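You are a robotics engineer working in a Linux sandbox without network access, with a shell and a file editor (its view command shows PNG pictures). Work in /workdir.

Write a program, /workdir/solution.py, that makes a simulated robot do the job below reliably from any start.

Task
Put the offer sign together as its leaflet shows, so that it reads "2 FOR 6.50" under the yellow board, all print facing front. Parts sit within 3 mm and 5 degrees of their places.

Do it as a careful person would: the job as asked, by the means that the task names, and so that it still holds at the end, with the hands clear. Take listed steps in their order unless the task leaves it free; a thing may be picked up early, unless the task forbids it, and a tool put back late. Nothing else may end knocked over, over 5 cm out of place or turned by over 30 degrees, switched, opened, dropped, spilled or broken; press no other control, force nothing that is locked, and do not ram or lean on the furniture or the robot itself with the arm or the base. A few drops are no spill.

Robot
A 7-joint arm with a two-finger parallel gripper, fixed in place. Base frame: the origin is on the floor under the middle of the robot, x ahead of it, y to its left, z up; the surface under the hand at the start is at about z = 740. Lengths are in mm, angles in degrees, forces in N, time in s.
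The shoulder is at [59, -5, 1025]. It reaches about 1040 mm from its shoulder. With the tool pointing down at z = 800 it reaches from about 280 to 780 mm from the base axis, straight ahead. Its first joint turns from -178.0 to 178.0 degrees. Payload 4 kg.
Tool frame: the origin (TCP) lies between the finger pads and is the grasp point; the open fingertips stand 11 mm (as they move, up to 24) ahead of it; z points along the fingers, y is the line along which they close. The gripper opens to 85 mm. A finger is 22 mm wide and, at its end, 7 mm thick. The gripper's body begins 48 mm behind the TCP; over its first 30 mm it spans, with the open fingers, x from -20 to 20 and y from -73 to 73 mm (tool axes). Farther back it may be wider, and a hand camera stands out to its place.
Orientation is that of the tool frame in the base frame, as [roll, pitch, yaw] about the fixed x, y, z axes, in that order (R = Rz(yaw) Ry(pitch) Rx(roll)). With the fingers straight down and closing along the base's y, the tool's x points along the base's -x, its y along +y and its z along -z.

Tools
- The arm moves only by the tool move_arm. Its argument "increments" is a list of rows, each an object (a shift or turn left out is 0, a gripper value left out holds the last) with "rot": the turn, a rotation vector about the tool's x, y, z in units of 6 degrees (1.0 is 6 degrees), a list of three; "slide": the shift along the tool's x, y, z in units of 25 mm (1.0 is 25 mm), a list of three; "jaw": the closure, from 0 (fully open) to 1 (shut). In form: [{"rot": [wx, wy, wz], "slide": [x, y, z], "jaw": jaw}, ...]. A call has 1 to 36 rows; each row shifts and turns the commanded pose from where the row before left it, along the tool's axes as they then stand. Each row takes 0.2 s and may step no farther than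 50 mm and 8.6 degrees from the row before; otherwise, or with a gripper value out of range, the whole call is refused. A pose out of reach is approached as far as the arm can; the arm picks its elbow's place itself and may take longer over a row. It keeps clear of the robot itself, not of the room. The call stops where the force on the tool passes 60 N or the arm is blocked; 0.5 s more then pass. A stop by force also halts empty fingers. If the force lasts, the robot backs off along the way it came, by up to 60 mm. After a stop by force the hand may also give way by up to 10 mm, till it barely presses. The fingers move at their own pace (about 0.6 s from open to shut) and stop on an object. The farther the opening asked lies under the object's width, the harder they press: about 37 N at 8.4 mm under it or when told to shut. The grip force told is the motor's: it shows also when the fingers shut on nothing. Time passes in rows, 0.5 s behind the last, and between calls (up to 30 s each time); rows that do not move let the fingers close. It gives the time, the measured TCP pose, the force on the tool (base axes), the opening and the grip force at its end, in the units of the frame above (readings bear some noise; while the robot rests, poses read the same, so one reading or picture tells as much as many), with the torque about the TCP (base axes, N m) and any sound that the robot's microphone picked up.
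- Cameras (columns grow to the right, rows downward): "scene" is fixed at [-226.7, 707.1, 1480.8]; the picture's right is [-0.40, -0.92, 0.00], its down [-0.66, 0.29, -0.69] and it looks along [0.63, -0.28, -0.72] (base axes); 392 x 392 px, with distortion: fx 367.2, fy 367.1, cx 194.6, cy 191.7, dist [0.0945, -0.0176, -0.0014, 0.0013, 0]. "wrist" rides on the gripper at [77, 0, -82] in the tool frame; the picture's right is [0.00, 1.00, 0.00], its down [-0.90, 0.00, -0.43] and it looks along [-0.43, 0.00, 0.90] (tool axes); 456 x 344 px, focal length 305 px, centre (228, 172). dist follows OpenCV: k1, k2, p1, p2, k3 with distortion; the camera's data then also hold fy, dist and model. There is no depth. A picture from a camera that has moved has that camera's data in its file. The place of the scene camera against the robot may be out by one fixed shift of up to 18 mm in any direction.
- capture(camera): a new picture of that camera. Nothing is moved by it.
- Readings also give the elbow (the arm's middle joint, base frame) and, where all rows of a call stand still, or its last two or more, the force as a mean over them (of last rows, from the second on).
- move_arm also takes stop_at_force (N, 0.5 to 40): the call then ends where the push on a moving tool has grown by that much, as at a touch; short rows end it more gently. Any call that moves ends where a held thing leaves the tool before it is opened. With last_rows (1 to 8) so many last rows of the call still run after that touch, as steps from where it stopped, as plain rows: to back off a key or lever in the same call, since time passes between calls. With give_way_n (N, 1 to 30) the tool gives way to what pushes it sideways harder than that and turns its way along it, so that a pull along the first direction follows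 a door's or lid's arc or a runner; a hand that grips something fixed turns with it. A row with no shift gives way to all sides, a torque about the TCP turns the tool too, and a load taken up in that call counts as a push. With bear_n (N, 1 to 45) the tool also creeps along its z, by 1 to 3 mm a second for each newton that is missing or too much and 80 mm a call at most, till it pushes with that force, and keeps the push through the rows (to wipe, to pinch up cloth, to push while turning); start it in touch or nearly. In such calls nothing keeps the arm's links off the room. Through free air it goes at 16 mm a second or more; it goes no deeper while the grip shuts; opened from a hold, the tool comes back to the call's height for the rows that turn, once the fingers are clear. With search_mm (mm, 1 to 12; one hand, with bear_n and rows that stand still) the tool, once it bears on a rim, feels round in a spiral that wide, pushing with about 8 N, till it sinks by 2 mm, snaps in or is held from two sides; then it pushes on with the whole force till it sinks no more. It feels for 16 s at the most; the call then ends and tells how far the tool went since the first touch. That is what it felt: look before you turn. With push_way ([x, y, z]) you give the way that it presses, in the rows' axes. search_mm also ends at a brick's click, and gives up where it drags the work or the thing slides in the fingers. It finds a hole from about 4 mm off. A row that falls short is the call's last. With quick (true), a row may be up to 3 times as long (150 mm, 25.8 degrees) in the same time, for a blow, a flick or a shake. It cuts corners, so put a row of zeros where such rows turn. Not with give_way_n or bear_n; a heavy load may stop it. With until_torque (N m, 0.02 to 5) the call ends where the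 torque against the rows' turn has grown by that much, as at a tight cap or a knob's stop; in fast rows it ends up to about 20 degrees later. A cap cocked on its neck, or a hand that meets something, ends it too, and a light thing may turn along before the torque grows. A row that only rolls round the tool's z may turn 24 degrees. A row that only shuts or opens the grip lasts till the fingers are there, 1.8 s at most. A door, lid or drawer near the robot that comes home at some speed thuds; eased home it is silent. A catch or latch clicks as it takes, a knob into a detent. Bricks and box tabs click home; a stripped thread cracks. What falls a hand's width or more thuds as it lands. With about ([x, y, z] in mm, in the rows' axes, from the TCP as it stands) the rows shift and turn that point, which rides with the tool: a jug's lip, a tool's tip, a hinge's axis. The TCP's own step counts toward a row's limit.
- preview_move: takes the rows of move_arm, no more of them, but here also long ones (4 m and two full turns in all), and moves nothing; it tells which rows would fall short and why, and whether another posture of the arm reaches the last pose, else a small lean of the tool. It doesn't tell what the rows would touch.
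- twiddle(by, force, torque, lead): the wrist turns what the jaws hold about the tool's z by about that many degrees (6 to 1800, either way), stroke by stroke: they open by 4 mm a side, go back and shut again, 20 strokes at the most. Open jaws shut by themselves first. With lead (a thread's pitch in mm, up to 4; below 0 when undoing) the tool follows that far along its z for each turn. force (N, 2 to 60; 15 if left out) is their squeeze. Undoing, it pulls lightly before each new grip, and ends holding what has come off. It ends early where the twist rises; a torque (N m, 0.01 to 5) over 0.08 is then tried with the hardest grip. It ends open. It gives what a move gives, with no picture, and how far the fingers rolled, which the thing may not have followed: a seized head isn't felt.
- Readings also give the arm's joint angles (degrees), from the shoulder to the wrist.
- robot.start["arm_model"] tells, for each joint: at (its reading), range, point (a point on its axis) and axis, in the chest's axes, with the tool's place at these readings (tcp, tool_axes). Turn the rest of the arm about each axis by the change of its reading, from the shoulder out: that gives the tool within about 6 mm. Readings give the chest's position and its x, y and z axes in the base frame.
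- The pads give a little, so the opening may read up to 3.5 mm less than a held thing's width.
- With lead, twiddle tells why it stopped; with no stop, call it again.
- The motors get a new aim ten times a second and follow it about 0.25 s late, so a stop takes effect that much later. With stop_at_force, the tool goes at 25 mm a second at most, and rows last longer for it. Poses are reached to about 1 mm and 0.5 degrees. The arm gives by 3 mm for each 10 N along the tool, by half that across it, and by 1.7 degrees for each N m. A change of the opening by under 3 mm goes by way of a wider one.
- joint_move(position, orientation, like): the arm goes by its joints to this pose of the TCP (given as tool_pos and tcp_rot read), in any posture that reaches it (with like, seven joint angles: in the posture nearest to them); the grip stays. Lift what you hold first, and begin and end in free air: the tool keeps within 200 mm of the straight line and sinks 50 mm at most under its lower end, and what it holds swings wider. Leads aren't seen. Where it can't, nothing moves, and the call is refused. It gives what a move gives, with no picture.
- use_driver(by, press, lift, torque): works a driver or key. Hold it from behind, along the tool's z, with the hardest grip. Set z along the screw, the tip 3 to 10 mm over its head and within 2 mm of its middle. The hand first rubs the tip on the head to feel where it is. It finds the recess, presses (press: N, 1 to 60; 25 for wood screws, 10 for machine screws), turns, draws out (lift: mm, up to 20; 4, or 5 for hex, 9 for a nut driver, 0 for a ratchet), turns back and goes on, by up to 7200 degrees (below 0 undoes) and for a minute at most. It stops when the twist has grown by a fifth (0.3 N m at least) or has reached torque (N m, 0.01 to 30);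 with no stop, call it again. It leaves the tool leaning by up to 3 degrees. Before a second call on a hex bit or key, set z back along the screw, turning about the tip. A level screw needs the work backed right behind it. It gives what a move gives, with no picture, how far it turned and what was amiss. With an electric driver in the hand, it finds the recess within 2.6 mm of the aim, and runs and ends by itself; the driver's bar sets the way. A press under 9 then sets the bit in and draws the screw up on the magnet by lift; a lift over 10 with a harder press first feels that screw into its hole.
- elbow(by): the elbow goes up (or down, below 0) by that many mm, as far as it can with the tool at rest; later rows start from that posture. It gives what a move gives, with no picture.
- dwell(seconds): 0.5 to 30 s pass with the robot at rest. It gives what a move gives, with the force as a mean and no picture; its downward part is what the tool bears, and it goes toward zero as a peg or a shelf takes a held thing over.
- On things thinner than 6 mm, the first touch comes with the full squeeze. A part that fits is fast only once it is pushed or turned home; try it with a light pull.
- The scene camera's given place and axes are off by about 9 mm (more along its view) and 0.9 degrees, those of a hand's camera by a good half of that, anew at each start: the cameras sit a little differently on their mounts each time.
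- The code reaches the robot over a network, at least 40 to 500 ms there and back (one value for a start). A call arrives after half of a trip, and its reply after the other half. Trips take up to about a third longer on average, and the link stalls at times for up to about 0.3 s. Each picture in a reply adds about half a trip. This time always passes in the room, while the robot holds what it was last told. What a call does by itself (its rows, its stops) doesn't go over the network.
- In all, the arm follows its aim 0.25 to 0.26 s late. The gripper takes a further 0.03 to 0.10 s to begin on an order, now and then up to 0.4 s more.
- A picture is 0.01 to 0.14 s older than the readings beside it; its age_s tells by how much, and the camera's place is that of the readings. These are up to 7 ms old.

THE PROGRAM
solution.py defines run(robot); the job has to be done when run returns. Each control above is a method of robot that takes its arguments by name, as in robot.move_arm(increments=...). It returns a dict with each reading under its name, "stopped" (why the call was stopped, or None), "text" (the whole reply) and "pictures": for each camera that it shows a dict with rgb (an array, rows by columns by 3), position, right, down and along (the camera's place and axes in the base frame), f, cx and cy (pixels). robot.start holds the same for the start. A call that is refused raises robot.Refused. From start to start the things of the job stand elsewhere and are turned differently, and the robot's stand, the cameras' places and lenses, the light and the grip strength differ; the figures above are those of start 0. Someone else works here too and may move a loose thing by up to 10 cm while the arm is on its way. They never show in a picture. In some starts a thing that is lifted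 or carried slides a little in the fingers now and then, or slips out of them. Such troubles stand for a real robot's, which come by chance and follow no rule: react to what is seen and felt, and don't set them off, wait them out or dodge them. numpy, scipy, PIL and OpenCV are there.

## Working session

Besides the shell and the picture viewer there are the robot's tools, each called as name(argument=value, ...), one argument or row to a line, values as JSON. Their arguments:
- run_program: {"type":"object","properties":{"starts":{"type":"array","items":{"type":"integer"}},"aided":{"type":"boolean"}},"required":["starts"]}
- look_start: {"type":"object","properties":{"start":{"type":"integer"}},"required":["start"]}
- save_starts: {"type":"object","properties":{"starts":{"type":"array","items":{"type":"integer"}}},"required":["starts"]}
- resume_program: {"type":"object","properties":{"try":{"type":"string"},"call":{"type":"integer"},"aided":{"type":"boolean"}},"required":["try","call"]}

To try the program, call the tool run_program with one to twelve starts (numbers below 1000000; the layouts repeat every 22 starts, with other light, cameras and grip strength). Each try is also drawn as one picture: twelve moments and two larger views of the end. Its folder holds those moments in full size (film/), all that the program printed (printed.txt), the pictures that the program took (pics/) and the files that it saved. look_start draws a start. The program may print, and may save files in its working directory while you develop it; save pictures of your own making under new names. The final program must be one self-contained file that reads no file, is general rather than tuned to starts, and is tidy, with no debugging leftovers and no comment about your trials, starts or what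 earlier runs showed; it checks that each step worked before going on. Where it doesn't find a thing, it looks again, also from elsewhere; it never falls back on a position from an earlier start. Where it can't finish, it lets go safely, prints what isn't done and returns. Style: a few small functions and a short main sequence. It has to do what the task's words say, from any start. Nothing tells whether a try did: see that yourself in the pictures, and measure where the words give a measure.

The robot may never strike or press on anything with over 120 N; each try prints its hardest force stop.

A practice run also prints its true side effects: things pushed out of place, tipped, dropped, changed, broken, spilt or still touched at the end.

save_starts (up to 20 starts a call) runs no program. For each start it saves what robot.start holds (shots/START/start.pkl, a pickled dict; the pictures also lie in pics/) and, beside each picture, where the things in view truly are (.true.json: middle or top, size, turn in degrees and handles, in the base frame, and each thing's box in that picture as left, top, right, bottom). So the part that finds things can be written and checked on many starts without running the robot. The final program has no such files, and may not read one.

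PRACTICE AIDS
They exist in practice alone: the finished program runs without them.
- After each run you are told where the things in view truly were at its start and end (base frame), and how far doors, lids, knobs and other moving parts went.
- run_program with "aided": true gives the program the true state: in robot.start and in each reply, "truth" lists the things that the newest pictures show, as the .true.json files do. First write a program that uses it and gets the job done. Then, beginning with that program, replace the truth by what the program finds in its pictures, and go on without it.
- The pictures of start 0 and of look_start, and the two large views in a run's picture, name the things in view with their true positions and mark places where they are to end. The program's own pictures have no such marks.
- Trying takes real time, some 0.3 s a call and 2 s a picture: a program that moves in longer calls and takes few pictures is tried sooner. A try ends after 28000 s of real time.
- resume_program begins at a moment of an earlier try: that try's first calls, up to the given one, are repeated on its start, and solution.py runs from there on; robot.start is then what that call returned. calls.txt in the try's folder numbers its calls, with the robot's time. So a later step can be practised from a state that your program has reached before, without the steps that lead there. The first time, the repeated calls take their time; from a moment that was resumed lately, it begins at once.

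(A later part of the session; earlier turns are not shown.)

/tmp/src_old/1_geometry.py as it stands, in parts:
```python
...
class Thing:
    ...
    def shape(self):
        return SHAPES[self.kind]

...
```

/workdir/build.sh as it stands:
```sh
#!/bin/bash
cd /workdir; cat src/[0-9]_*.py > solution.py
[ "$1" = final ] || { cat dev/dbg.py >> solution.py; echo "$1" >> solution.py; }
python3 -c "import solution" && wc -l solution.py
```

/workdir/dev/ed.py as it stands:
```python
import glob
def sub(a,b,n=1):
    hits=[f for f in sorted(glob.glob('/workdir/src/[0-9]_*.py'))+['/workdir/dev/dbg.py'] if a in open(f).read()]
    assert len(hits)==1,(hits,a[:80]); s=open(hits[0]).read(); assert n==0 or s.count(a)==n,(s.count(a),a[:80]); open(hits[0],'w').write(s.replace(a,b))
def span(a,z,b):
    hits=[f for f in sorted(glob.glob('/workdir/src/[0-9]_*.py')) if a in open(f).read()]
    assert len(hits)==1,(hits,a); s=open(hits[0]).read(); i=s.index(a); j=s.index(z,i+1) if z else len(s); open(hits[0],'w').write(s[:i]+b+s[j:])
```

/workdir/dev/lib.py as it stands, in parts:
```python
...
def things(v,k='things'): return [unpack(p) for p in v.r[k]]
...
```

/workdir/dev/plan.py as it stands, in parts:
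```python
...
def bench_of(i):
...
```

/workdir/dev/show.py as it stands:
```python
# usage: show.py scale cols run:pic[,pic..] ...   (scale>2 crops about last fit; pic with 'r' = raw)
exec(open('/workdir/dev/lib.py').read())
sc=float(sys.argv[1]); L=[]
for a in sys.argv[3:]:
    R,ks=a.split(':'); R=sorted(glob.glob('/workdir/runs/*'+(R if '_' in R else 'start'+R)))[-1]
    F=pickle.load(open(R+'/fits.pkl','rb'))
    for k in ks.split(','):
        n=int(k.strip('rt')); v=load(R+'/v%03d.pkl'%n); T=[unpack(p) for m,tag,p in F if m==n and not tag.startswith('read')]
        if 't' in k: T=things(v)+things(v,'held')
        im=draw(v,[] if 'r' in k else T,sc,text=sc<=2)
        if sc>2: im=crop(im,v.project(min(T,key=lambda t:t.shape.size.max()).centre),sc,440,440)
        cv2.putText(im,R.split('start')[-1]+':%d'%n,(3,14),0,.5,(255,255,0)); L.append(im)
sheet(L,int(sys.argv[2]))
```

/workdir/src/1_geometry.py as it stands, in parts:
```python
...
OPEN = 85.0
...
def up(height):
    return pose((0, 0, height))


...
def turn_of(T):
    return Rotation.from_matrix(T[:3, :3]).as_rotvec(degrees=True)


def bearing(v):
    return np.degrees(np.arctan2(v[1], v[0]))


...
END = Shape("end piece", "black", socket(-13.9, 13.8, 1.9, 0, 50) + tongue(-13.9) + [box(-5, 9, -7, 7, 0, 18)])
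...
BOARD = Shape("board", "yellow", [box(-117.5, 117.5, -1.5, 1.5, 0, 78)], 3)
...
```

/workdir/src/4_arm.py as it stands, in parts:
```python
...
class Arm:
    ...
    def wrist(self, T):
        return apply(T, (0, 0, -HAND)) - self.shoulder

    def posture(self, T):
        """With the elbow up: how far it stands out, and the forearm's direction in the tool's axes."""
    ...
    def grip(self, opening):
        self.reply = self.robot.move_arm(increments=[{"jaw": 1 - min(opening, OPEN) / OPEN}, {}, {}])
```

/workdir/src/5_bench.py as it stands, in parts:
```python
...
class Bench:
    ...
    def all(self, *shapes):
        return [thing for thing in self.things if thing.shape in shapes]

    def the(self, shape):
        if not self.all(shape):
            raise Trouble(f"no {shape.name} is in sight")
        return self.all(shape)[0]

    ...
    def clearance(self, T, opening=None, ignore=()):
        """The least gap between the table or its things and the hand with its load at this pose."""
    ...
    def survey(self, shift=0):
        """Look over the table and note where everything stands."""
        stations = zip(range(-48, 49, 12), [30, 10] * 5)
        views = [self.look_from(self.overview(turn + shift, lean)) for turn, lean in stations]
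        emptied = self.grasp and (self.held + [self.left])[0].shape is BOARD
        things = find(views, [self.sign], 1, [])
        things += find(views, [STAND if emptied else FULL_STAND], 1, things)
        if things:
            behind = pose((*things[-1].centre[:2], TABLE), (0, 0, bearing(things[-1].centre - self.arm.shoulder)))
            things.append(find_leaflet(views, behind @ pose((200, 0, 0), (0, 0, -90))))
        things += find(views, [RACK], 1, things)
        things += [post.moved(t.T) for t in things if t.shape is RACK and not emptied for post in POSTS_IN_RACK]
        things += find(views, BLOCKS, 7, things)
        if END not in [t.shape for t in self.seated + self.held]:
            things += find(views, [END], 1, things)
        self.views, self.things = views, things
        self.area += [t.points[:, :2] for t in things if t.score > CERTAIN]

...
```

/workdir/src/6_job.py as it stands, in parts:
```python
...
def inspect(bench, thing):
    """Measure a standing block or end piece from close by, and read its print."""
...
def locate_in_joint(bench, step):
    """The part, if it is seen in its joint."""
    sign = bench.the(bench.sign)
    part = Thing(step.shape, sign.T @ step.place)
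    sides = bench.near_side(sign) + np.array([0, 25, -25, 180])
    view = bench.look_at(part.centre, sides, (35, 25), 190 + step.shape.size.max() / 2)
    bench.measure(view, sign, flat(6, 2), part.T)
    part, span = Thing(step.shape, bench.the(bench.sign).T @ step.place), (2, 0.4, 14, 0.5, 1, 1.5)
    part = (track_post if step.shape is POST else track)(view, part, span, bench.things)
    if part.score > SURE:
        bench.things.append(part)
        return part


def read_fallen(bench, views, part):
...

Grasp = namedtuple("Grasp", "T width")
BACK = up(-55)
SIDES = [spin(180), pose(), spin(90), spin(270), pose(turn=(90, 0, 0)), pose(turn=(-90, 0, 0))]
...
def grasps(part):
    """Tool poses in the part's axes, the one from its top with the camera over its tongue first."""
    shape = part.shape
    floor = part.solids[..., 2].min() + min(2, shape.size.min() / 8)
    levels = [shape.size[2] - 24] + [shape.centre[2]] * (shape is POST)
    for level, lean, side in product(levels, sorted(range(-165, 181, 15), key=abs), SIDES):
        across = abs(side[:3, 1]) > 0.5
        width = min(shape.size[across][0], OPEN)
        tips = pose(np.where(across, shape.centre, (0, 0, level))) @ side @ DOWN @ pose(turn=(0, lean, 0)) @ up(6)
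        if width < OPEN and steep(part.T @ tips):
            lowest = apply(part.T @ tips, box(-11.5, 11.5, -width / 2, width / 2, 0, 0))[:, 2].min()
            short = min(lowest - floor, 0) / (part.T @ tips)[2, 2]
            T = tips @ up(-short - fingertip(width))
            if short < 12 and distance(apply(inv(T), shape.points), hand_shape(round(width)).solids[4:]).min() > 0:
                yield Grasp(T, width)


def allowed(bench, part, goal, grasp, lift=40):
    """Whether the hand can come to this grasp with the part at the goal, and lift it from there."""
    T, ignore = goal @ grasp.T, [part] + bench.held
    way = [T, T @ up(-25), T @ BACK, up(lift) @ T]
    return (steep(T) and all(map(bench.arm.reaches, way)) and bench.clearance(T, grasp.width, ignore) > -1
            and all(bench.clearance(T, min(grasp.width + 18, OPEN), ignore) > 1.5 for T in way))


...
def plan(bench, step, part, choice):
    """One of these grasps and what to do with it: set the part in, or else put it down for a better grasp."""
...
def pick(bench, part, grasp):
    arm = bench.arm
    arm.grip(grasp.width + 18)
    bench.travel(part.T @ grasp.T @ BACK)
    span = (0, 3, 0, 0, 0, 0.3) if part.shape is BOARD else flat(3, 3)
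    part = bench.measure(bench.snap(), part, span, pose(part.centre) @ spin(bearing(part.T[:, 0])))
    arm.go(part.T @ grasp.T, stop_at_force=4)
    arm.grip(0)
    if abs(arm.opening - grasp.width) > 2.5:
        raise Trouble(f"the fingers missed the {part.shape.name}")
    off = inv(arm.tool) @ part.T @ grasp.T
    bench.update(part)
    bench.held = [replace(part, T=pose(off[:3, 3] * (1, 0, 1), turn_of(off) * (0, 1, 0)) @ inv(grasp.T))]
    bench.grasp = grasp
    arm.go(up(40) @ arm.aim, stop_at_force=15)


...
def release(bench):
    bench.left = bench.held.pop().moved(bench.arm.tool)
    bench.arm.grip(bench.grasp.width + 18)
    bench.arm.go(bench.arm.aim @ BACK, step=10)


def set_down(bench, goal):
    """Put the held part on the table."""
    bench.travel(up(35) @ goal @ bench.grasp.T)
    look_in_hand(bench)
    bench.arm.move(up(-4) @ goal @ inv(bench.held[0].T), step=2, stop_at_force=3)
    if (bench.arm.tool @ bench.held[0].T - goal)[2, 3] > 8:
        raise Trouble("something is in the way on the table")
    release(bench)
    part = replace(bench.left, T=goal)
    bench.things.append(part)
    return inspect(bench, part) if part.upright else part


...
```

```bash
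cd /workdir && python3 - <<'E'
exec(open('dev/ed.py').read())
sub("emptied = self.grasp and (self.held + [self.left])[0].shape is BOARD","emptied = any(part and part.shape is BOARD for part in [self.left, *self.held])")
sub('''    """Put the held part on the table."""''','''    """Put the held part on the table. Returns it if it lies; standing, it is found like any other."""''')
sub("""    bench.things.append(part)
    return inspect(bench, part) if part.upright else part
""","""    bench.things.append(part)
    bench.left = None if part.upright else part
    return bench.left
""")
E
cat > dev/t8.py <<'E'
exec(open('/workdir/dev/plan.py').read().split("if __name__")[0])
b=bench_of(17); print(b.robot.start['arm_model']['range'], b.arm.shoulder)
for t in b.things: print(t.text or t.shape.name, t.centre, round(bearing(t.T[:,0])), 'r %.0f'%norm((t.centre-b.arm.shoulder)[:2]), 'b %.0f'%bearing(t.centre-b.arm.shoulder))
b.things=[t for t in b.things if t.text in (None,'3','8.')]
p=b.the(END)
for g in grasps(p):
    T=p.T@g.T; way=[T,T@up(-25),T@BACK,up(40)@T]
    r=[round(norm(b.arm.wrist(x))) for x in way]
    if max(r)<745: print(turn_of(g.T).round(), g.width, 'tilt %.0f'%np.degrees(np.arccos(-T[2,2])), r, all(map(b.arm.reaches,way)), b.arm.posture(T)[1], [round(b.clearance(x,g.width+18,[p]),1) for x in way])
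E
python3 dev/t8.py
```

```text
[[-175.0, 175.0], [-126.0, 126.0], [-175.0, 175.0], [2.0, 145.0], [-175.0, 175.0], [-117.0, 117.0], [-175.0, 175.0]] [  62.8   -4.5 1024.9]
foot [332. 463. 771.] -41 r 539 b 60
2 [211. 435. 765.] 82 r 464 b 71
FOR [  9. 541. 765.] -125 r 548 b 96
6. [327. 263. 765.] 48 r 376 b 45
5 [173. 678. 765.] 16 r 691 b 81
0 [ 95. 604. 765.] -61 r 609 b 87
end piece [263. 738. 765.] -2 r 769 b 75
post [507. 470. 798.] -154 r 650 b 47
post [530. 423. 798.] -154 r 633 b 42
board [371. 616. 785.] -46 r 693 b 64
3 [447. 316. 765.] -40 r 500 b 40
rack [518.5 446.5 755. ] -64 r 641 b 45
stand [371. 616. 751.] -46 r 693 b 64
leaflet [537.  741.  872.5] -45 r 884 b 58
[-119.  119.   16.] 32.900000000000006 tilt 15 [689, 685, 682, 694] True [-0.8  -0.24  0.55] [np.float64(-0.4), np.float64(1.0), np.float64(6.0), np.float64(9.4)]
[-119. -119.  -16.] 32.900000000000006 tilt 15 [689, 685, 682, 694] True [0.8  0.24 0.55] [np.float64(-0.4), np.float64(1.0), np.float64(6.0), np.float64(9.4)]
[-110.  110.   30.] 32.900000000000006 tilt 30 [611, 601, 589, 614] False [-0.35 -0.23  0.91] [np.float64(-17.4), np.float64(-4.4), np.float64(-5.0), np.float64(3.0)]
[-110. -110.  -30.] 32.900000000000006 tilt 30 [611, 601, 589, 614] False [0.35 0.23 0.91] [np.float64(-17.4), np.float64(-4.4), np.float64(-5.0), np.float64(3.0)]
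[-101.  101.   42.] 32.900000000000006 tilt 45 [547, 530, 510, 546] False [ 0.16 -0.19  0.97] [np.float64(-16.4), np.float64(-11.1), np.float64(-8.4), np.float64(-4.2)]
[-101. -101.  -42.] 32.900000000000006 tilt 45 [547, 530, 510, 546] False [-0.16  0.19  0.97] [np.float64(-16.4), np.float64(-11.1), np.float64(-7.1), np.float64(-4.2)]
[-91.  91.  52.] 32.900000000000006 tilt 60 [506, 484, 458, 500] True [ 0.61 -0.14  0.78] [np.float64(-28.5), np.float64(-23.3), np.float64(-19.4), np.float64(-8.7)]
[-91. -91. -52.] 32.900000000000006 tilt 60 [506, 484, 458, 500] False [-0.61  0.14  0.78] [np.float64(-5.4), np.float64(-3.5), np.float64(-1.5), np.float64(-8.7)]
```

```bash
cd /workdir && python3 - <<'E'
exec(open('dev/ed.py').read())
sub('namedtuple("Grasp", "T width")','namedtuple("Grasp", "T width opening")')
sub("    for level, lean, side in product(levels, sorted(range(-165, 181, 15), key=abs), SIDES):","    for slack, level, lean, side in product((18, 9), levels, sorted([*range(-165, 181, 15), -9, 9], key=abs), SIDES):")
sub("yield Grasp(T, width)","yield Grasp(T, width, min(width + slack, OPEN))")
sub("bench.clearance(T, min(grasp.width + 18, OPEN), ignore)","bench.clearance(T, grasp.opening, ignore)")
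sub("    arm.grip(grasp.width + 18)","    arm.grip(grasp.opening)")
sub("bench.arm.grip(bench.grasp.width + 18)","bench.arm.grip(bench.grasp.opening)")
E
python3 dev/plan.py | grep -E 'R[0-3] |GOAL'; ./build.sh '_DROPS = ["2", "FOR", "5", "end piece", "left post", "right post"]'
```

```text
1259 solution.py
```

run_program(
  starts=[181,182,184,193],
)

```text
start 181: the program ran to its end; ended at 781 s after 267 calls; force stops 0; side effects: none; picture: runs/015_start181/film.png
truly, at the start (base frame, mm): sign foot middle [234.0, 532.0, 771.0], turned -29.0 degrees; figure two block middle [402.0, 420.0, 765.0], turned -77.0 degrees; word block middle [518.0, 294.0, 765.0], turned -131.0 degrees; figure six block middle [479.0, 204.0, 765.0], turned 119.0 degrees; figure five block middle [246.0, 355.0, 765.0], turned 58.0 degrees; figure zero block middle [239.0, 727.0, 765.0], turned -150.0 degrees; end piece middle [180.0, 433.0, 765.0], turned -81.0 degrees; grooved post middle [496.0, 458.0, 798.0], turned -117.0 degrees; grooved post middle [543.0, 435.0, 798.0], turned -117.0 degrees; offer board middle [375.0, 572.0, 785.0], turned -41.0 degrees; figure three block middle [447.0, 316.0, 765.0], turned -40.0 degrees; post holder middle [519.0, 447.0, 755.0], turned -27.0 degrees; card holder middle [375.0, 572.0, 751.0], turned -41.0 degrees; figure eight block middle [122.0, 465.0, 765.0], turned -50.0 degrees; pen carton middle [523.0, 134.0, 749.0], turned 44.0 degrees; index tab carton middle [636.0, 240.0, 749.0], turned 49.0 degrees
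truly, at the end (base frame, mm): sign foot middle [234.0, 532.0, 771.0], turned -29.0 degrees; figure two block middle [406.0, 348.0, 759.0], turned -2.0 degrees; word block middle [518.0, 294.0, 765.0], turned -131.0 degrees; figure six block middle [479.0, 204.0, 765.0], turned 119.0 degrees; figure five block middle [246.0, 355.0, 765.0], turned 58.0 degrees; figure zero block middle [239.0, 727.0, 765.0], turned -150.0 degrees; end piece middle [180.0, 433.0, 765.0], turned -81.0 degrees; grooved post middle [496.0, 458.0, 798.0], turned -117.0 degrees; grooved post middle [543.0, 435.0, 798.0], turned -117.0 degrees; offer board middle [375.0, 572.0, 785.0], turned -41.0 degrees; figure three block middle [447.0, 316.0, 765.0], turned -40.0 degrees; post holder middle [519.0, 447.0, 755.0], turned -27.0 degrees; card holder middle [375.0, 572.0, 751.0], turned -41.0 degrees; figure eight block middle [122.0, 465.0, 765.0], turned -50.0 degrees; pen carton middle [523.0, 134.0, 749.0], turned 44.0 degrees; index tab carton middle [636.0, 240.0, 749.0], turned 49.0 degrees
truly, parts that move: brown mailer left front ear turns from 90 (shut) to 0 (open) degrees: -0 at the start, -0 to -0 on the way, -0 at the end; brown mailer front wall turns from 90 (shut) to 0 (open) degrees: 0 at the start, 0 to 0 on the way, 0 at the end; brown mailer left outer wall turns from 90 (shut) to 0 (open) degrees: -0 at the start, -0 to -0 on the way, -0 at the end; brown mailer left wall top turns from 90 (shut) to 0 (open) degrees: 0 at the start, 0 to 0 on the way, 0 at the end; brown mailer left inner wall turns from 90 (shut) to 0 (open) degrees: 0 at the start, 0 to 0 on the way, 0 at the end; brown mailer left back ear turns from 90 (shut) to 0 (open) degrees: 0 at the start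, 0 to 0 on the way, 0 at the end
EXC Trouble(Trouble('a block is not where it was'))

start 182: the program ran to its end; ended at 3419 s after 1303 calls; force stops 0; side effects: none; picture: runs/015_start182/film.png
truly, at the start (base frame, mm): sign foot middle [309.0, 444.0, 771.0], turned 139.0 degrees; figure two block middle [374.0, 194.0, 765.0], turned 136.0 degrees; word block middle [299.0, 262.0, 765.0], turned 174.0 degrees; figure six block middle [501.0, 399.0, 765.0], turned 117.0 degrees; figure five block middle [169.0, 568.0, 765.0], turned -79.0 degrees; figure zero block middle [239.0, 788.0, 765.0], turned 67.0 degrees; end piece middle [216.0, 696.0, 765.0], turned 70.0 degrees; grooved post middle [583.0, 375.0, 798.0], turned -167.0 degrees; grooved post middle [595.0, 325.0, 798.0], turned -167.0 degrees; offer board middle [436.0, 579.0, 785.0], turned -30.0 degrees; figure eight block middle [158.0, 430.0, 765.0], turned -50.0 degrees
truly, at the end (base frame, mm): sign foot middle [314.0, 440.0, 771.0], turned 140.0 degrees; figure two block middle [381.0, 383.0, 777.0], turned 140.0 degrees; word block middle [346.0, 412.0, 777.0], turned 140.0 degrees; figure six block middle [307.0, 445.0, 777.0], turned 140.0 degrees; figure five block middle [277.0, 471.0, 777.0], turned 140.0 degrees; figure zero block middle [247.0, 496.0, 777.0], turned 140.0 degrees; end piece middle [224.0, 516.0, 782.0], turned 140.0 degrees; grooved post middle [583.0, 375.0, 798.0], turned -167.0 degrees; grooved post middle [595.0, 325.0, 798.0], turned -167.0 degrees; offer board middle [436.0, 579.0, 785.0], turned -30.0 degrees; figure eight block middle [158.0, 430.0, 765.0], turned -50.0 degrees; card holder middle [435.0, 578.0, 751.0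], turned -30.0 degrees; figure three block middle [483.0, 281.0, 765.0], turned -40.0 degrees; sign leaflet middle [531.0, 736.0, 873.0], turned -41.0 degrees; post holder middle [589.0, 350.0, 755.0], turned -77.0 degrees
truly, parts that move: brown mailer left inner wall turns from 90 (shut) to 0 (open) degrees: 0 at the start, 0 to 0 on the way, 0 at the end; brown mailer left wall top turns from 90 (shut) to 0 (open) degrees: 0 at the start, 0 to 0 on the way, 0 at the end
EXC Trouble(Trouble('the end piece does not stay in its place'))

start 184: the program ran to its end; ended at 960 s after 362 calls; force stops 0; side effects: none; picture: runs/015_start184/film.png
truly, at the start (base frame, mm): sign foot middle [329.0, 315.0, 771.0], turned 140.0 degrees; figure two block middle [523.0, 87.0, 765.0], turned -165.0 degrees; word block middle [195.0, 530.0, 765.0], turned -166.0 degrees; figure six block middle [205.0, 262.0, 765.0], turned 161.0 degrees; figure five block middle [368.0, 609.0, 765.0], turned -134.0 degrees; figure zero block middle [125.0, 476.0, 765.0], turned 34.0 degrees; end piece middle [397.0, 372.0, 765.0], turned -82.0 degrees; grooved post middle [563.0, 270.0, 798.0], turned -166.0 degrees; grooved post middle [575.0, 219.0, 798.0], turned -166.0 degrees; offer board middle [407.0, 478.0, 785.0], turned -45.0 degrees; figure eight block middle [158.0, 359.0, 765.0], turned -50.0 degrees; card holder middle [407.0, 477.0, 751.0], turned -45.0 degrees
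truly, at the end (base frame, mm): sign foot middle [279.0, 335.0, 771.0], turned 140.0 degrees; figure two block middle [347.0, 278.0, 777.0], turned 139.0 degrees; word block middle [301.0, 416.0, 751.0], turned 162.0 degrees; figure six block middle [205.0, 262.0, 765.0], turned 161.0 degrees; figure five block middle [368.0, 609.0, 765.0], turned -134.0 degrees; figure zero block middle [125.0, 476.0, 765.0], turned 34.0 degrees; end piece middle [397.0, 372.0, 765.0], turned -82.0 degrees; grooved post middle [563.0, 270.0, 798.0], turned -166.0 degrees; grooved post middle [575.0, 219.0, 798.0], turned -166.0 degrees; offer board middle [407.0, 478.0, 785.0], turned -45.0 degrees; figure eight block middle [158.0, 359.0, 765.0], turned -50.0 degrees; figure three block middle [482.0, 210.0, 765.0], turned -40.0 degrees; card holder middle [407.0, 477.0, 751.0], turned -45.0 degrees; post holder middle [569.0, 244.0, 755.0], turned -76.0 degrees; pen carton middle [559.0, 28.0, 749.0], turned 44.0 degrees; index tab carton middle [672.0, 134.0, 749.0], turned 49.0 degrees
truly, parts that move: brown mailer left inner wall turns from 90 (shut) to 0 (open) degrees: 0 at the start, 0 to 0 on the way, 0 at the end; brown mailer left wall top turns from 90 (shut) to 0 (open) degrees: 0 at the start, 0 to 0 on the way, 0 at the end
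EXC Trouble(Trouble('the block is not where it was'))

start 193: the program ran to its end; ended at 1342 s after 500 calls; force stops 0; side effects: none; picture: runs/015_start193/film.png
truly, at the start (base frame, mm): sign foot middle [332.0, 463.0, 771.0], turned -41.0 degrees; figure two block middle [211.0, 435.0, 765.0], turned 82.0 degrees; word block middle [9.0, 541.0, 765.0], turned -125.0 degrees; figure six block middle [327.0, 263.0, 765.0], turned 48.0 degrees; figure five block middle [173.0, 678.0, 765.0], turned 16.0 degrees; figure zero block middle [95.0, 604.0, 765.0], turned -61.0 degrees; end piece middle [263.0, 738.0, 765.0], turned -2.0 degrees; grooved post middle [507.0, 469.0, 798.0], turned -154.0 degrees; grooved post middle [530.0, 423.0, 798.0], turned -154.0 degrees; offer board middle [371.0, 616.0, 785.0], turned -46.0 degrees; figure eight block middle [122.0, 465.0, 765.0], turned -50.0 degrees
truly, at the end (base frame, mm): sign foot middle [332.0, 463.0, 771.0], turned -41.0 degrees; figure two block middle [266.0, 522.0, 777.0], turned -41.0 degrees; word block middle [300.0, 491.0, 777.0], turned -41.0 degrees; figure six block middle [339.0, 457.0, 777.0], turned -41.0 degrees; figure five block middle [326.0, 565.0, 751.0], turned 173.0 degrees; figure zero block middle [95.0, 604.0, 765.0], turned -61.0 degrees; grooved post middle [507.0, 469.0, 798.0], turned -154.0 degrees; grooved post middle [530.0, 423.0, 798.0], turned -154.0 degrees; offer board middle [371.0, 616.0, 785.0], turned -46.0 degrees; figure three block middle [447.0, 316.0, 765.0], turned -40.0 degrees; post holder middle [519.0, 446.0, 755.0], turned -64.0 degrees; card holder middle [370.0, 616.0, 751.0], turned -46.0 degrees; figure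 eight block middle [122.0, 465.0, 765.0], turned -50.0 degrees; sign leaflet middle [627.0, 655.0, 873.0], turned -45.0 degrees; index tab carton middle [636.0, 240.0, 749.0], turned 49.0 degrees; pen carton middle [523.0, 134.0, 749.0], turned 44.0 degrees
truly, parts that move: brown mailer left inner wall turns from 90 (shut) to 0 (open) degrees: 0 at the start, 0 to 0 on the way, 0 at the end
EXC Trouble(Trouble('the block is not where it was'))
```

```bash
cd /workdir; cat > dev/brief.sh <<'E'
#!/bin/bash
# brief.sh START [n]
f=$(ls -d /workdir/runs/*start$1 | tail -1)/log.txt
echo "== $f"; grep -E 'TROUBLE|DONE|CHECK|PLAN|PATCH|FALLEN|EXTRA|END|MOUNT2|Error' $f | sed -E 's/ +/ /g; s/\.0([],])/\1/g; s/the arm stopped on its way/stop/; s/; the commanded pose is now the measured one//' | cut -c1-150 | head -${2:-60}
E
chmod +x dev/brief.sh; dev/brief.sh 181 22; dev/brief.sh 184 32; dev/brief.sh 193 48
```

```text
== /workdir/runs/015_start181/log.txt
MOUNT2 [-0.8 -7.3 2.9] [ 0.2 -0.3 -0.1]
 PLAN 2 [402.4 417.2 740. ] [ 0. 0. -77.1] 40 grasps -> insert joint 0
TROUBLE stop (INJECTED the held thing left the tool) call 66
 CHECK 2 absent
 PATCHES near [380. 434. 854.] []
TROUBLE the part "2" is not to be found call 109
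 CHECK 2 absent
 PATCHES near [380. 434. 854.] []
TROUBLE the part "2" is not to be found call 153
 CHECK 2 absent
 PATCHES near [380. 434. 854.] []
TROUBLE a block is not where it was call 191
 CHECK 2 absent
 PATCHES near [380. 434. 854.] []
TROUBLE a block is not where it was call 230
 CHECK 2 absent
 PATCHES near [380. 434. 854.] []
TROUBLE a block is not where it was call 267
TROUBLE a block is not where it was call 267
END cpu 225 pics 111 calls 267
== /workdir/runs/015_start184/log.txt
MOUNT2 [-5.5 1.5 1.3] [-0.1 0.6 -0.2]
 PLAN 2 [519.8 85.5 740. ] [ -0. -0. -166.] 42 grasps -> insert joint 0
TROUBLE stop (INJECTED the held thing left the tool) call 63
TROUBLE the foot is not where it was call 87
 CHECK 2 absent
 PATCHES near [523. 85. 855.] []
 PLAN 2 [518.1 83.3 740. ] [ -0. -0. -169.5] 42 grasps -> insert joint 0
TROUBLE the block does not enter its joint call 180
 PLAN 2 [ -90.5 576.8 1128.4] [ 19.3 24.7 -73. ] 1 grasps -> insert joint 0
 CHECK 2 0.72 [-0.2 0.2 0.5] [-0.2 0. -0.3]
DONE 2
 PLAN FOR [192.3 528.5 740. ] [ -0. -0. -165.8] 52 grasps -> insert joint 0
TROUBLE stop (INJECTED the held thing left the tool) call 221
 CHECK FOR 0.53 [ -0.4 -0.2 -13.9] [-0.7 0.4 -0.8]
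 PLAN block58 [310.4 309.9 738. ] [ -0.8 -0.6 138.8] 2 grasps -> insert joint 0
TROUBLE the block is not where it was call 248
 CHECK FOR 0.57 [ -0.1 0.1 -13.2] [-0.6 0.2 -0.1]
 PLAN block58 [310. 309.8 738.8] [ -0.6 -0.6 139.5] 4 grasps -> insert joint 0
TROUBLE the block is not where it was call 278
 CHECK FOR 0.58 [ -0.3 -0. -13.6] [-0.7 0.3 -0.2]
 PLAN block58 [310. 309.7 738.4] [ -0.7 -0.8 139.4] 4 grasps -> insert joint 0
TROUBLE the block is not where it was call 305
 CHECK FOR 0.57 [ -0.2 0.1 -13.5] [-0.6 0.2 -0. ]
 PLAN block58 [309.9 309.8 738.5] [ -0.5 -0.7 139.6] 4 grasps -> insert joint 0
TROUBLE the block is not where it was call 335
 CHECK FOR 0.57 [ -0.2 -0. -13.4] [-0.7 0.3 -0.1]
 PLAN block58 [310. 309.6 738.6] [ -0.7 -0.7 139.5] 4 grasps -> insert joint 0
TROUBLE the block is not where it was call 362
TROUBLE the block is not where it was call 362
END cpu 284 pics 126 calls 362
== /workdir/runs/015_start193/log.txt
 EXTRA move_arm 51 {'stops so far': 1}
TROUBLE stop (stopped in row 8: the arm was blocked (arm near the robot's body)) call 51
 EXTRA move_arm 52 {'stops so far': 1}
 EXTRA move_arm 53 {'stops so far': 1}
 EXTRA elbow 54 {'stops so far': 1}
 EXTRA move_arm 55 {'stops so far': 1}
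 EXTRA move_arm 57 {'stops so far': 1}
 EXTRA move_arm 59 {'stops so far': 1}
 EXTRA move_arm 61 {'stops so far': 1}
 EXTRA move_arm 63 {'stops so far': 1}
 EXTRA move_arm 65 {'stops so far': 1}
 EXTRA elbow 67 {'stops so far': 1}
 EXTRA move_arm 68 {'stops so far': 1}
 EXTRA elbow 70 {'stops so far': 1}
 EXTRA move_arm 71 {'stops so far': 1}
 EXTRA elbow 73 {'stops so far': 1}
 EXTRA move_arm 74 {'stops so far': 1}
 EXTRA elbow 76 {'stops so far': 1}
 EXTRA move_arm 77 {'stops so far': 1}
 EXTRA move_arm 79 {'stops so far': 1}
 EXTRA elbow 81 {'stops so far': 1}
 EXTRA move_arm 82 {'stops so far': 1}
 EXTRA move_arm 84 {'stops so far': 1}
 EXTRA elbow 86 {'stops so far': 1}
 EXTRA move_arm 87 {'stops so far': 1}
 EXTRA move_arm 89 {'stops so far': 1}
 EXTRA elbow 91 {'stops so far': 1}
 EXTRA move_arm 92 {'stops so far': 1}
 EXTRA move_arm 94 {'stops so far': 1}
 EXTRA move_arm 96 {'stops so far': 1}
 EXTRA move_arm 98 {'stops so far': 1}
 EXTRA move_arm 100 {'stops so far': 1}
 EXTRA move_arm 102 {'stops so far': 1}
 EXTRA move_arm 104 {'stops so far': 1}
 EXTRA elbow 106 {'stops so far': 1}
 EXTRA move_arm 107 {'stops so far': 1}
 EXTRA elbow 109 {'stops so far': 1}
 EXTRA move_arm 110 {'stops so far': 1}
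MOUNT2 [-3.6 -1. -2.8] [-0.5 -0.1 -0. ]
 EXTRA elbow 112 {'stops so far': 1}
 EXTRA move_arm 113 {'stops so far': 1}
 EXTRA elbow 115 {'stops so far': 1}
 EXTRA move_arm 116 {'stops so far': 1}
 EXTRA move_arm 117 {'stops so far': 1}
 PLAN 2 [210.4 437.2 740. ] [ 0. 0. 81.9] 40 grasps -> set_down [235.7 407.5 740. ] [ 0. 0. 100.]
 EXTRA move_arm 119 {'stops so far': 1}
 EXTRA move_arm 120 {'stops so far': 1}
 EXTRA move_arm 122 {'stops so far': 1}
```

```bash
cd /workdir && dev/brief.sh 182 75
```

```text
== /workdir/runs/015_start182/log.txt
MOUNT2 [-0.9 -2.1 6.3] [-0.5 -0.1 -0.3]
 PLAN 2 [371.9 195.9 740. ] [ 0. 0. 135.8] 30 grasps -> set_down [384. 240.9 740. ] [ 0. 0. 140.]
TROUBLE stop (INJECTED the held thing left the tool) call 64
 CHECK 2 absent
 PATCHES near [387. 239. 803.] [[357, 259, 759]]
 FALLEN block34 0.66 pics [37, 38, 39, 40] [359.87 263.3 759.85] up [-1. -0. 0.01]
 PLAN 2 [378.5 246.7 757.1] [-102.6 39. 103.1] 17 grasps -> set_down [372.4 287.7 757. ] [ 39.2 83.7 -39.2]
 PLAN 2 [372.4 287.7 757. ] [ 39.2 83.7 -39.2] 26 grasps -> set_down [390.9 267.6 740. ] [ 0. 0. -20.]
 PLAN 2 [390.9 267.6 740. ] [ 0. 0. -20.] 46 grasps -> insert joint 0
 CHECK 2 0.78 [0.1 0. 0.3] [ 0.1 0.2 -0.9]
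DONE 2
 PLAN FOR [296.4 262.3 740. ] [ 0. 0. 174.3] 34 grasps -> set_down [326.6 300.6 740. ] [ 0. 0. 180.]
TROUBLE stop (INJECTED the held thing left the tool) call 154
 CHECK FOR 0.53 [ 1.4 1.4 -13.3] [-0.8 0.5 -0.4]
 PLAN block58 [337.2 419. 738.7] [ -0.9 -0.8 139.3] 4 grasps -> insert joint 0
TROUBLE the block is not where it was call 183
 CHECK FOR 0.57 [ -0. 0.3 -14.3] [-0.9 0.5 -0.1]
 PLAN block58 [339.2 418.8 737.7] [ -1. -0.9 139.6] 2 grasps -> insert joint 0
TROUBLE the block is not where it was call 213
 CHECK FOR absent
 PATCHES near [332. 301. 801.] []
 PLAN FOR [285. 304.7 740. ] [ 0. 0. 172.2] 38 grasps -> insert joint 0
 CHECK FOR 0.79 [ 0.4 -0.1 0.3] [-0.3 0.3 -0.1]
DONE FOR
 PLAN 6. [499.2 402. 740. ] [ 0. 0. 117.2] 44 grasps -> insert joint 0
 CHECK 6. 0.66 [0.6 0.5 0.4] [-0.6 0.2 0.1]
DONE 6.
 PLAN 5 [169.4 566.3 740. ] [ 0. 0. -78.2] 56 grasps -> insert joint 0
TROUBLE stop (INJECTED the held thing left the tool) call 302
 CHECK 5 absent
 PATCHES near [252. 493. 854.] [[242, 503, 783]]
 FALLEN block34 0.71 pics [104, 105, 106, 107] [241.44 507.3 782.47] up [-0. -0. 1.]
 PLAN 5 [238.9 507. 757.5] [ 0. 0.3 -171.1] 58 grasps -> insert joint 0
 CHECK 5 0.74 [-0.1 -0.1 0.3] [-0.2 0.1 -0. ]
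DONE 5
 PLAN 0 [239.8 790.5 740. ] [ 0. 0. 66.9] 4 grasps -> set_down [269.2 651. 740. ] [ 0. 0. 40.]
 PLAN 0 [269.2 651. 740. ] [ 0. 0. 40.] 38 grasps -> insert joint 0
TROUBLE stop (stopped in row 1: the held thing left the tool) call 415
 CHECK 0 absent
 PATCHES near [268. 651. 806.] []
 PLAN 0 [269.5 654.1 740. ] [ 0. 0. 40.] 38 grasps -> insert joint 0
 CHECK 0 absent
 CHECK 0 0.50 [-0.1 -0.2 -0.3] [ 0.1 -0. 0.9]
DONE 0
 PLAN end piece [216.8 698.2 740. ] [ 0. 0. 69.9] 20 grasps -> set_down [230. 641.3 740. ] [ 0. 0. 40.]
TROUBLE stop (INJECTED the held thing left the tool) call 483
 CHECK end piece absent
 PATCHES near [226. 638. 801.] [[226, 648, 751], [236, 888, 815], [116, 778, 743], [-19, 643, 759], [26, 358, 751]]
 FALLEN end piece 0.73 pics [149, 150, 151, 152] [228.49 642.5 765.29] up [0. 0.01 1. ]
 PLAN end piece [230.4 644.4 740.3] [ 0.3 -0. 41.4] 52 grasps -> insert joint 0
 CHECK end piece 0.66 [0.5 0.7 4.9] [ 0.7 -0.7 0.3]
 PLAN end piece [216.6 522.1 756.9] [ 1.1 0.5 140. ] 30 grasps -> insert joint 0
 CHECK end piece 0.61 [0.1 0.1 4.7] [-0. 0.1 0.4]
 PLAN end piece [217.8 522.6 756.7] [ -0.1 -0. 140.1] 31 grasps -> insert joint 0
 CHECK end piece 0.68 [0.3 0.6 4.9] [ 0.7 -0.6 -0. ]
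 PLAN end piece [217. 521.5 756.9] [ 1. 0.7 139.8] 31 grasps -> insert joint 0
 CHECK end piece 0.70 [0.1 0.1 4.9] [-0. -0.2 0.1]
 PLAN end piece [217.9 522.6 756.9] [ 0.2 -0.1 139.5] 31 grasps -> insert joint 0
 CHECK end piece 0.62 [0.3 0.4 4.7] [0. 0. 0.3]
 PLAN end piece [218.1 522.6 756.7] [ -0. 0. 139.7] 31 grasps -> insert joint 0
 CHECK end piece 0.67 [ 0.1 -0. 5.1] [-0.2 0.3 0.6]
TROUBLE the end piece does not stay in its place call 684
 CHECK end piece 0.64 [0.3 0.3 5.1] [0.1 0.1 0.9]
 PLAN end piece [218.5 522.1 757.1] [ -0.1 0.2 140.4] 31 grasps -> insert joint 0
 CHECK end piece 0.64 [ 0. -0.1 4.5] [-0.2 0.3 0.3]
 PLAN end piece [218.8 521.6 756.5] [ -0.4 -0.1 140. ] 31 grasps -> insert joint 0
 CHECK end piece 0.67 [0.2 0.1 4.7] [-0.2 -0.2 0.2]
 PLAN end piece [218.7 522.2 756.7] [ 0.1 -0.3 139.5] 31 grasps -> insert joint 0
 CHECK end piece 0.65 [-0. 0. 4.7] [-0.2 0.2 0.1]
 PLAN end piece [219. 522. 756.7] [ -0.4 -0.2 139.6] 31 grasps -> insert joint 0
 CHECK end piece 0.66 [0.1 0.1 4.6] [-0.3 0.1 0.1]
 PLAN end piece [221. 520.2 756.6] [ -0.3 -0.3 139.5] 31 grasps -> insert joint 0
 CHECK end piece 0.64 [0.1 0.2 5. ] [-0.2 0. -0.3]
 PLAN end piece [221.2 519.4 757. ] [ -0.1 -0.2 139.3] 31 grasps -> insert joint 0
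 CHECK end piece 0.65 [0.2 0.6 4.9] [ 0.3 -0.2 0.2]
```

```bash
cd /workdir && sed -n '/call 415/,/DONE 0/p' runs/015_start182/log.txt | tail -32 | cut -c1-190; sed -n '/call 87/,/call 180/p' runs/015_start184/log.txt | sed -n '/PICKED/,$p' | cut -c1-170 | head -30; grep -B12 -m1 'TROUBLE' runs/015_start193/log.txt | cut -c1-200
```

```text
  [pic 131 call 443 t=1205] q [ 45.  28.  -9. 112.  45.  38. 162.]
    explain block34 0.84 [484.4 279.6 740. ] [  0.    0.  -39.3]
    read_block 3 0.84 [484.4 279.6 740. ] [  0.    0.  -39.3]
  [pic 132 call 446 t=1217] q [  96.   60.   56.   62.  -39.   72. -107.]
    explain block34 0.81 [269.5 654.1 740. ] [ 0.  0. 40.]
    read_block 0 0.81 [269.5 654.1 740. ] [ 0.  0. 40.]
  PLAN 0 [269.5 654.1 740. ] [ 0.  0. 40.] 38 grasps -> insert joint 0
  elbow [  85.   53.   26.   62.  -13.   65. -122.] 
  [pic 133 call 451 t=1233] q [ 64.  67. -32.  37.  29.  81. 137.]
    track 0 0.81 [ 0.  -0.3  0. ] [0.  0.  0.2]
  move True {'stop_at_force': 4} err [ 0.5 -0.   0.4] [ 0.1 -0.1  0.3] F [0.3, 0.0, -0.1] Tq [0.05, -0.03, 0.01] w 40.5  call 452
  move True {'stop_at_force': 15} err [ 1.1 -0.3 -0.9] [ 0.1 -0.1  0.2] F [-0.2, 0.1, 1.1] Tq [0.0, -0.03, 0.0] w 22.1  call 454
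  PICKED 0 grasp [-0.  -0.  43.8] [  0. 180.   0.] w 22.1 37.6
  [pic 134 call 457 t=1252] q [ 82.  41.  22.  84. -17.  58. -96.]
    track 0 0.69 [ 0.2 -0.3  0.7] [-0.2  0.3  0.2]
    track foot 0.78 [-0.8  0.2  0. ] [0. 0. 0.]
    shift [ 0.25 -0.24  0.  ]
  move True {'step': 3, 'stop_at_force': 6} err [-0.1  1.1 -0.3] [-0.2 -0.2  0.2] F [0.5, -0.4, 0.4] Tq [0.01, 0.02, 0.02] w 22.1  call 459
  move True {'step': 1.2, 'stop_at_force': 6} err [-2.4  0.7 -0. ] [-0.1  0.2  0.1] F [-2.0, 2.6, 0.0] Tq [0.1, 0.12, -0.03] w 22.1  call 460
  move True {'step': 4, 'stop_at_force': 12} err [-3.7 -0.   0.4] [ 0.  -0.  -0.1] F [-4.0, 3.0, 0.7] Tq [0.0, 0.04, 0.02] w 22.1  call 461
  move False {'step': 1.2, 'stop_at_force': 8} err [-3.9  0.7 -6.5] [ 0. -0.  0.] F [-2.3, 2.7, 0.0] Tq [0.05, -0.04, -0.01] w 22.1 stopped in row 12: touch call 462
  SEAT [3.9 0.6 0.5] [-0. -0. -0.]
  [pic 135 call 468 t=1281] q [ 42.  48. -50.  88.  36.  66. 130.]
    track foot 0.52 [-0.5  0.1  0. ] [ 0.   0.  -0.1]
    track block34 0.46 [-0.3 -0.1 -0.4] [0.3 0.  0.3]
  CHECK 0 absent
  elbow [ 64.  38. -10.  89.   5.  58. 155.] 
  [pic 136 call 471 t=1285] q [ 64.  38. -10.  89.   5.  58. 154.]
    track foot 0.55 [ 0.2 -0.1  0. ] [ 0.  0. -0.]
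    track block34 0.50 [-0.1 -0.1 -0.3] [ 0.1 -0.   0.9]
  CHECK 0 0.50 [-0.1 -0.2 -0.3] [ 0.1 -0.   0.9]
DONE 0
  PICKED 2 grasp [-0.  -0.  43.8] [  0. 180.   0.] w 22.0 20.7
  [pic 49 call 122 t=342] q [ 67.  28.  32. 111. -20.  46. -65.]
    track 2 0.72 [-0.1 -0.2 -0. ] [ 0.1  0.4 -0. ]
    track foot 0.68 [ 0.  -0.5  0. ] [ 0.   0.  -0.2]
    shift [-0.22  0.06  0.  ]
  move True {'step': 3, 'stop_at_force': 6} err [-0.   0.2  0.6] [ 0.   0.  -0.1] F [-0.3, 0.0, -0.4] Tq [0.0, 0.02, 0.0] w 22.0  call 124
  move False {'step': 1.2, 'stop_at_force': 6} err [-1.2 -0.5 -9.9] [-0.1  0.  -0.1] F [-0.1, 0.2, 0.4] Tq [-0.01, 0.01, 0.0] w 22.0 stopped in row 5: touch call 125
  [pic 50 call 128 t=352] q [ 67.  28.  31. 112. -20.  46. -65.]
    track 2 0.75 [ 0.2  0.4 -0.3] [0.  0.2 0. ]
    track foot 0.67 [0.1 0.3 0. ] [ 0.  0. -0.]
    shift [-0.15  0.1   0.  ]
  move True {'step': 3, 'stop_at_force': 6} err [-0.3  0.1  0.1] [-0.1 -0.4 -0.2] F [0.2, -0.5, -0.6] Tq [-0.01, -0.03, 0.02] w 22.0  call 130
  move False {'step': 1.2, 'stop_at_force': 6} err [-0.2 -0.2 -9.9] [ 0.2 -0.3 -0.2] F [0.1, -0.1, 0.1] Tq [0.02, 0.0, 0.02] w 22.0 stopped in row 9: touch call 131
  [pic 51 call 134 t=362] q [ 66.  28.  31. 111. -20.  46. -65.]
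    track 2 0.74 [-0.1  0.   0.1] [-0. -0.  0.]
    track foot 0.69 [-0.3 -0.   0. ] [0. 0. 0.]
    shift [-0.01  0.1   0.  ]
  move True {'step': 3, 'stop_at_force': 6} err [-0.5  0.1  1.5] [0.3 0.1 0.1] F [-0.2, 0.4, -0.9] Tq [0.03, 0.01, -0.01] w 22.0  call 136
  move False {'step': 1.2, 'stop_at_force': 6} err [-0.8 -0.1 -9.7] [0.3 0.1 0.2] F [0.3, -0.5, 0.5] Tq [0.0, -0.03, 0.01] w 22.0 stopped in row 7: touch call 137
  [pic 52 call 140 t=373] q [ 66.  28.  30. 111. -20.  46. -65.]
    track 2 0.75 [-0.  -0.3  0.2] [-0.  -0.   0.1]
    track foot 0.65 [0.3 0.  0. ] [0. 0. 0.]
    shift [-0.23  0.1   0.  ]
  move True {'step': 3, 'stop_at_force': 6} err [ 0.6 -0.7  0.3] [-0.2  0.1  0.1] F [-0.5, 0.1, -0.5] Tq [-0.01, -0.01, 0.01] w 22.0  call 142
  move False {'step': 1.2, 'stop_at_force': 6} err [ 1.2 -0.5 -9.6] [-0.2  0.1  0.1] F [-0.2, 0.6, -1.1] Tq [0.0, -0.03, 0.02] w 22.0 stopped in row 7: touch call 143
  [pic 53 call 146 t=383] q [ 66.  27.  30. 112. -20.  46. -65.]
    track 2 0.74 [-0.1  0.   1.1] [ 0.  -0.5  0. ]
    track foot 0.68 [-0.1 -0.1  0. ] [ 0.   0.  -0.1]
    shift [-0.2   0.08  0.  ]
  move True {'step': 3, 'stop_at_force': 6} err [-0.2  0.4 -0.8] [ 0.2 -0.1  0.1] F [-0.1, 0.7, 0.2] Tq [0.01, -0.01, 0.0] w 22.0  call 148
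  elbow [ 54.  33. -14.  83.  10.  63. 124.] 
  [pic 14 call 35 t=95] q [72. 44. -1. 72.  3. 65. 75.]
  [pic 15 call 37 t=102] q [ 89.  47.  39.  75. -32.  68. -78.]
  elbow [ 70.  43.   2.  74.  -4.  62. -97.] 
  [pic 16 call 40 t=110] q [27. 15. -4. 73.  1. 62. -0.]
  [pic 17 call 42 t=113] q [ 36.  16. -10.  73.   3.  82.  -2.]
  [pic 18 call 44 t=116] q [ 44.  16. -15.  73.   6.  62.  -3.]
  [pic 19 call 46 t=120] q [ 52.  16. -20.  73.   6.  82.  -4.]
  [pic 20 call 48 t=123] q [ 61.  16. -25.  74.  10.  62.  -6.]
  [pic 21 call 50 t=126] q [ 69.  17. -30.  74.   9.  82.  -6.]
  EXTRA move_arm 51 {'stops so far': 1}
  move False {} err [-8.4  8.2 -1.7] [-0.  -1.9  1.1] F [-0.7, -0.8, 1.1] Tq [-0.04, 0.01, -0.04] w 85.1 stopped in row 8: the arm was blocked (arm near the robot's body) call 51
TROUBLE the arm stopped on its way (stopped in row 8: the arm was blocked (arm near the robot's body); the commanded pose is now the measured one) call 51
```

```bash
cd /workdir && cat > dev/pecks.py <<'E'
import re,sys,glob
OLD=[(0,0),(0,0),(1.5,0),(-1.5,0),(0,1.5),(0,-1.5),(3,0),(-3,0)]
NEW=[(0, 0), (0, 0), (1.2, 0), (0, 1.2), (0, -1.2), (-1.2, 0), (2.4, 0), (-2.4, 0), (0, 2.4), (0, -2.4)]
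import numpy as np, cv2
im=np.full((500,800,3),255,np.uint8); P=lambda x,y:(int(300+x*80),int(250-y*70))
for x in range(-3,7): cv2.line(im,P(x,-4),P(x,4),(220,)*3); cv2.putText(im,str(x),P(x,-3.4),0,.5,(0,0,0))
for y in range(-3,4): cv2.line(im,P(-4,y),P(7,y),(220,)*3 if y else (150,)*3)
for f in sorted(glob.glob('/workdir/runs/01[2-5]*/log.txt')):
    new='015' in f; k=0; nm=None; out=[]
    for l in open(f):
        if 'PICKED' in l: nm=l.split('PICKED ')[1].split(' grasp')[0]; k=0
        if 'TROUBLE' in l: k=0
        if "'step': 1.2, 'stop_at_force': %d}"%(6 if new else 4) in l and nm not in('post','board'):
            e=[float(a) for a in re.findall(r'-?\d+\.\d*',l.split('err')[1])][:3]; d=(NEW if new else OLD)[k]; k+=1
            x,y=d[0]+(1.2 if new else .8)-e[0],d[1]+e[1]; ok='move True' in l
            if ('168' in f and nm in('0','end piece')) or ('182' in f and nm=='end piece'): continue
            cv2.circle(im,P(x,y),4,(0,160,0) if ok else (0,0,255),-1 if nm!='end piece' else 1)
            if not ok: cv2.putText(im,f.split('start')[1][:3],P(x+.06,y),0,.33,(0,0,200)); out.append('%s(%.1f,%.1f,z%.1f)'%(nm[:3],x,y,-10-e[2]))
    print(f.split('/')[-2],*out)
cv2.imwrite('/workdir/pics/b.png',im)
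E
python3 dev/pecks.py; python3 dev/show.py 2 2 184:50,68 
```

```text
012_start132 0(0.0,0.2,z0.9) 0(1.0,0.3,z0.7)
012_start141 6.(0.2,0.6,z-0.4) 5(-0.1,0.2,z0.1)
013_start154
013_start156 6.(1.1,-0.2,z0.6)
013_start163 0(-1.1,-0.6,z-0.3)
013_start168 5(1.5,1.1,z0.9) 5(0.7,-0.1,z-2.8)
014_start176
014_start177 2(-0.5,0.0,z-0.2) end(1.1,-0.9,z-0.7) end(0.2,0.6,z-0.3)
014_start179 2(-0.3,0.6,z0.9) end(-0.5,-0.5,z-0.1)
014_start180 2(1.0,1.0,z1.8) end(0.8,-0.5,z1.6) end(0.1,-0.4,z1.7) end(3.2,-0.4,z1.4) end(-0.8,1.0,z1.4)
015_start181
015_start182 5(1.7,0.5,z0.3) 5(1.5,-0.6,z0.9) 5(2.0,-0.4,z0.6) 5(0.9,2.0,z0.4) 5(1.0,-1.2,z0.5)
015_start184 2(2.4,-0.5,z-0.1) 2(1.4,-0.2,z-0.1) 2(3.2,-0.1,z-0.3) 2(0.0,0.7,z-0.4) 2(0.8,-0.5,z0.4) 2(-0.7,0.8,z-0.5) 2(2.9,-1.2,z-0.6) 2(-2.5,0.5,z-0.5) 2(1.4,1.5,z-0.3) 2(0.9,-3.3,z-0.2)
015_start193
```

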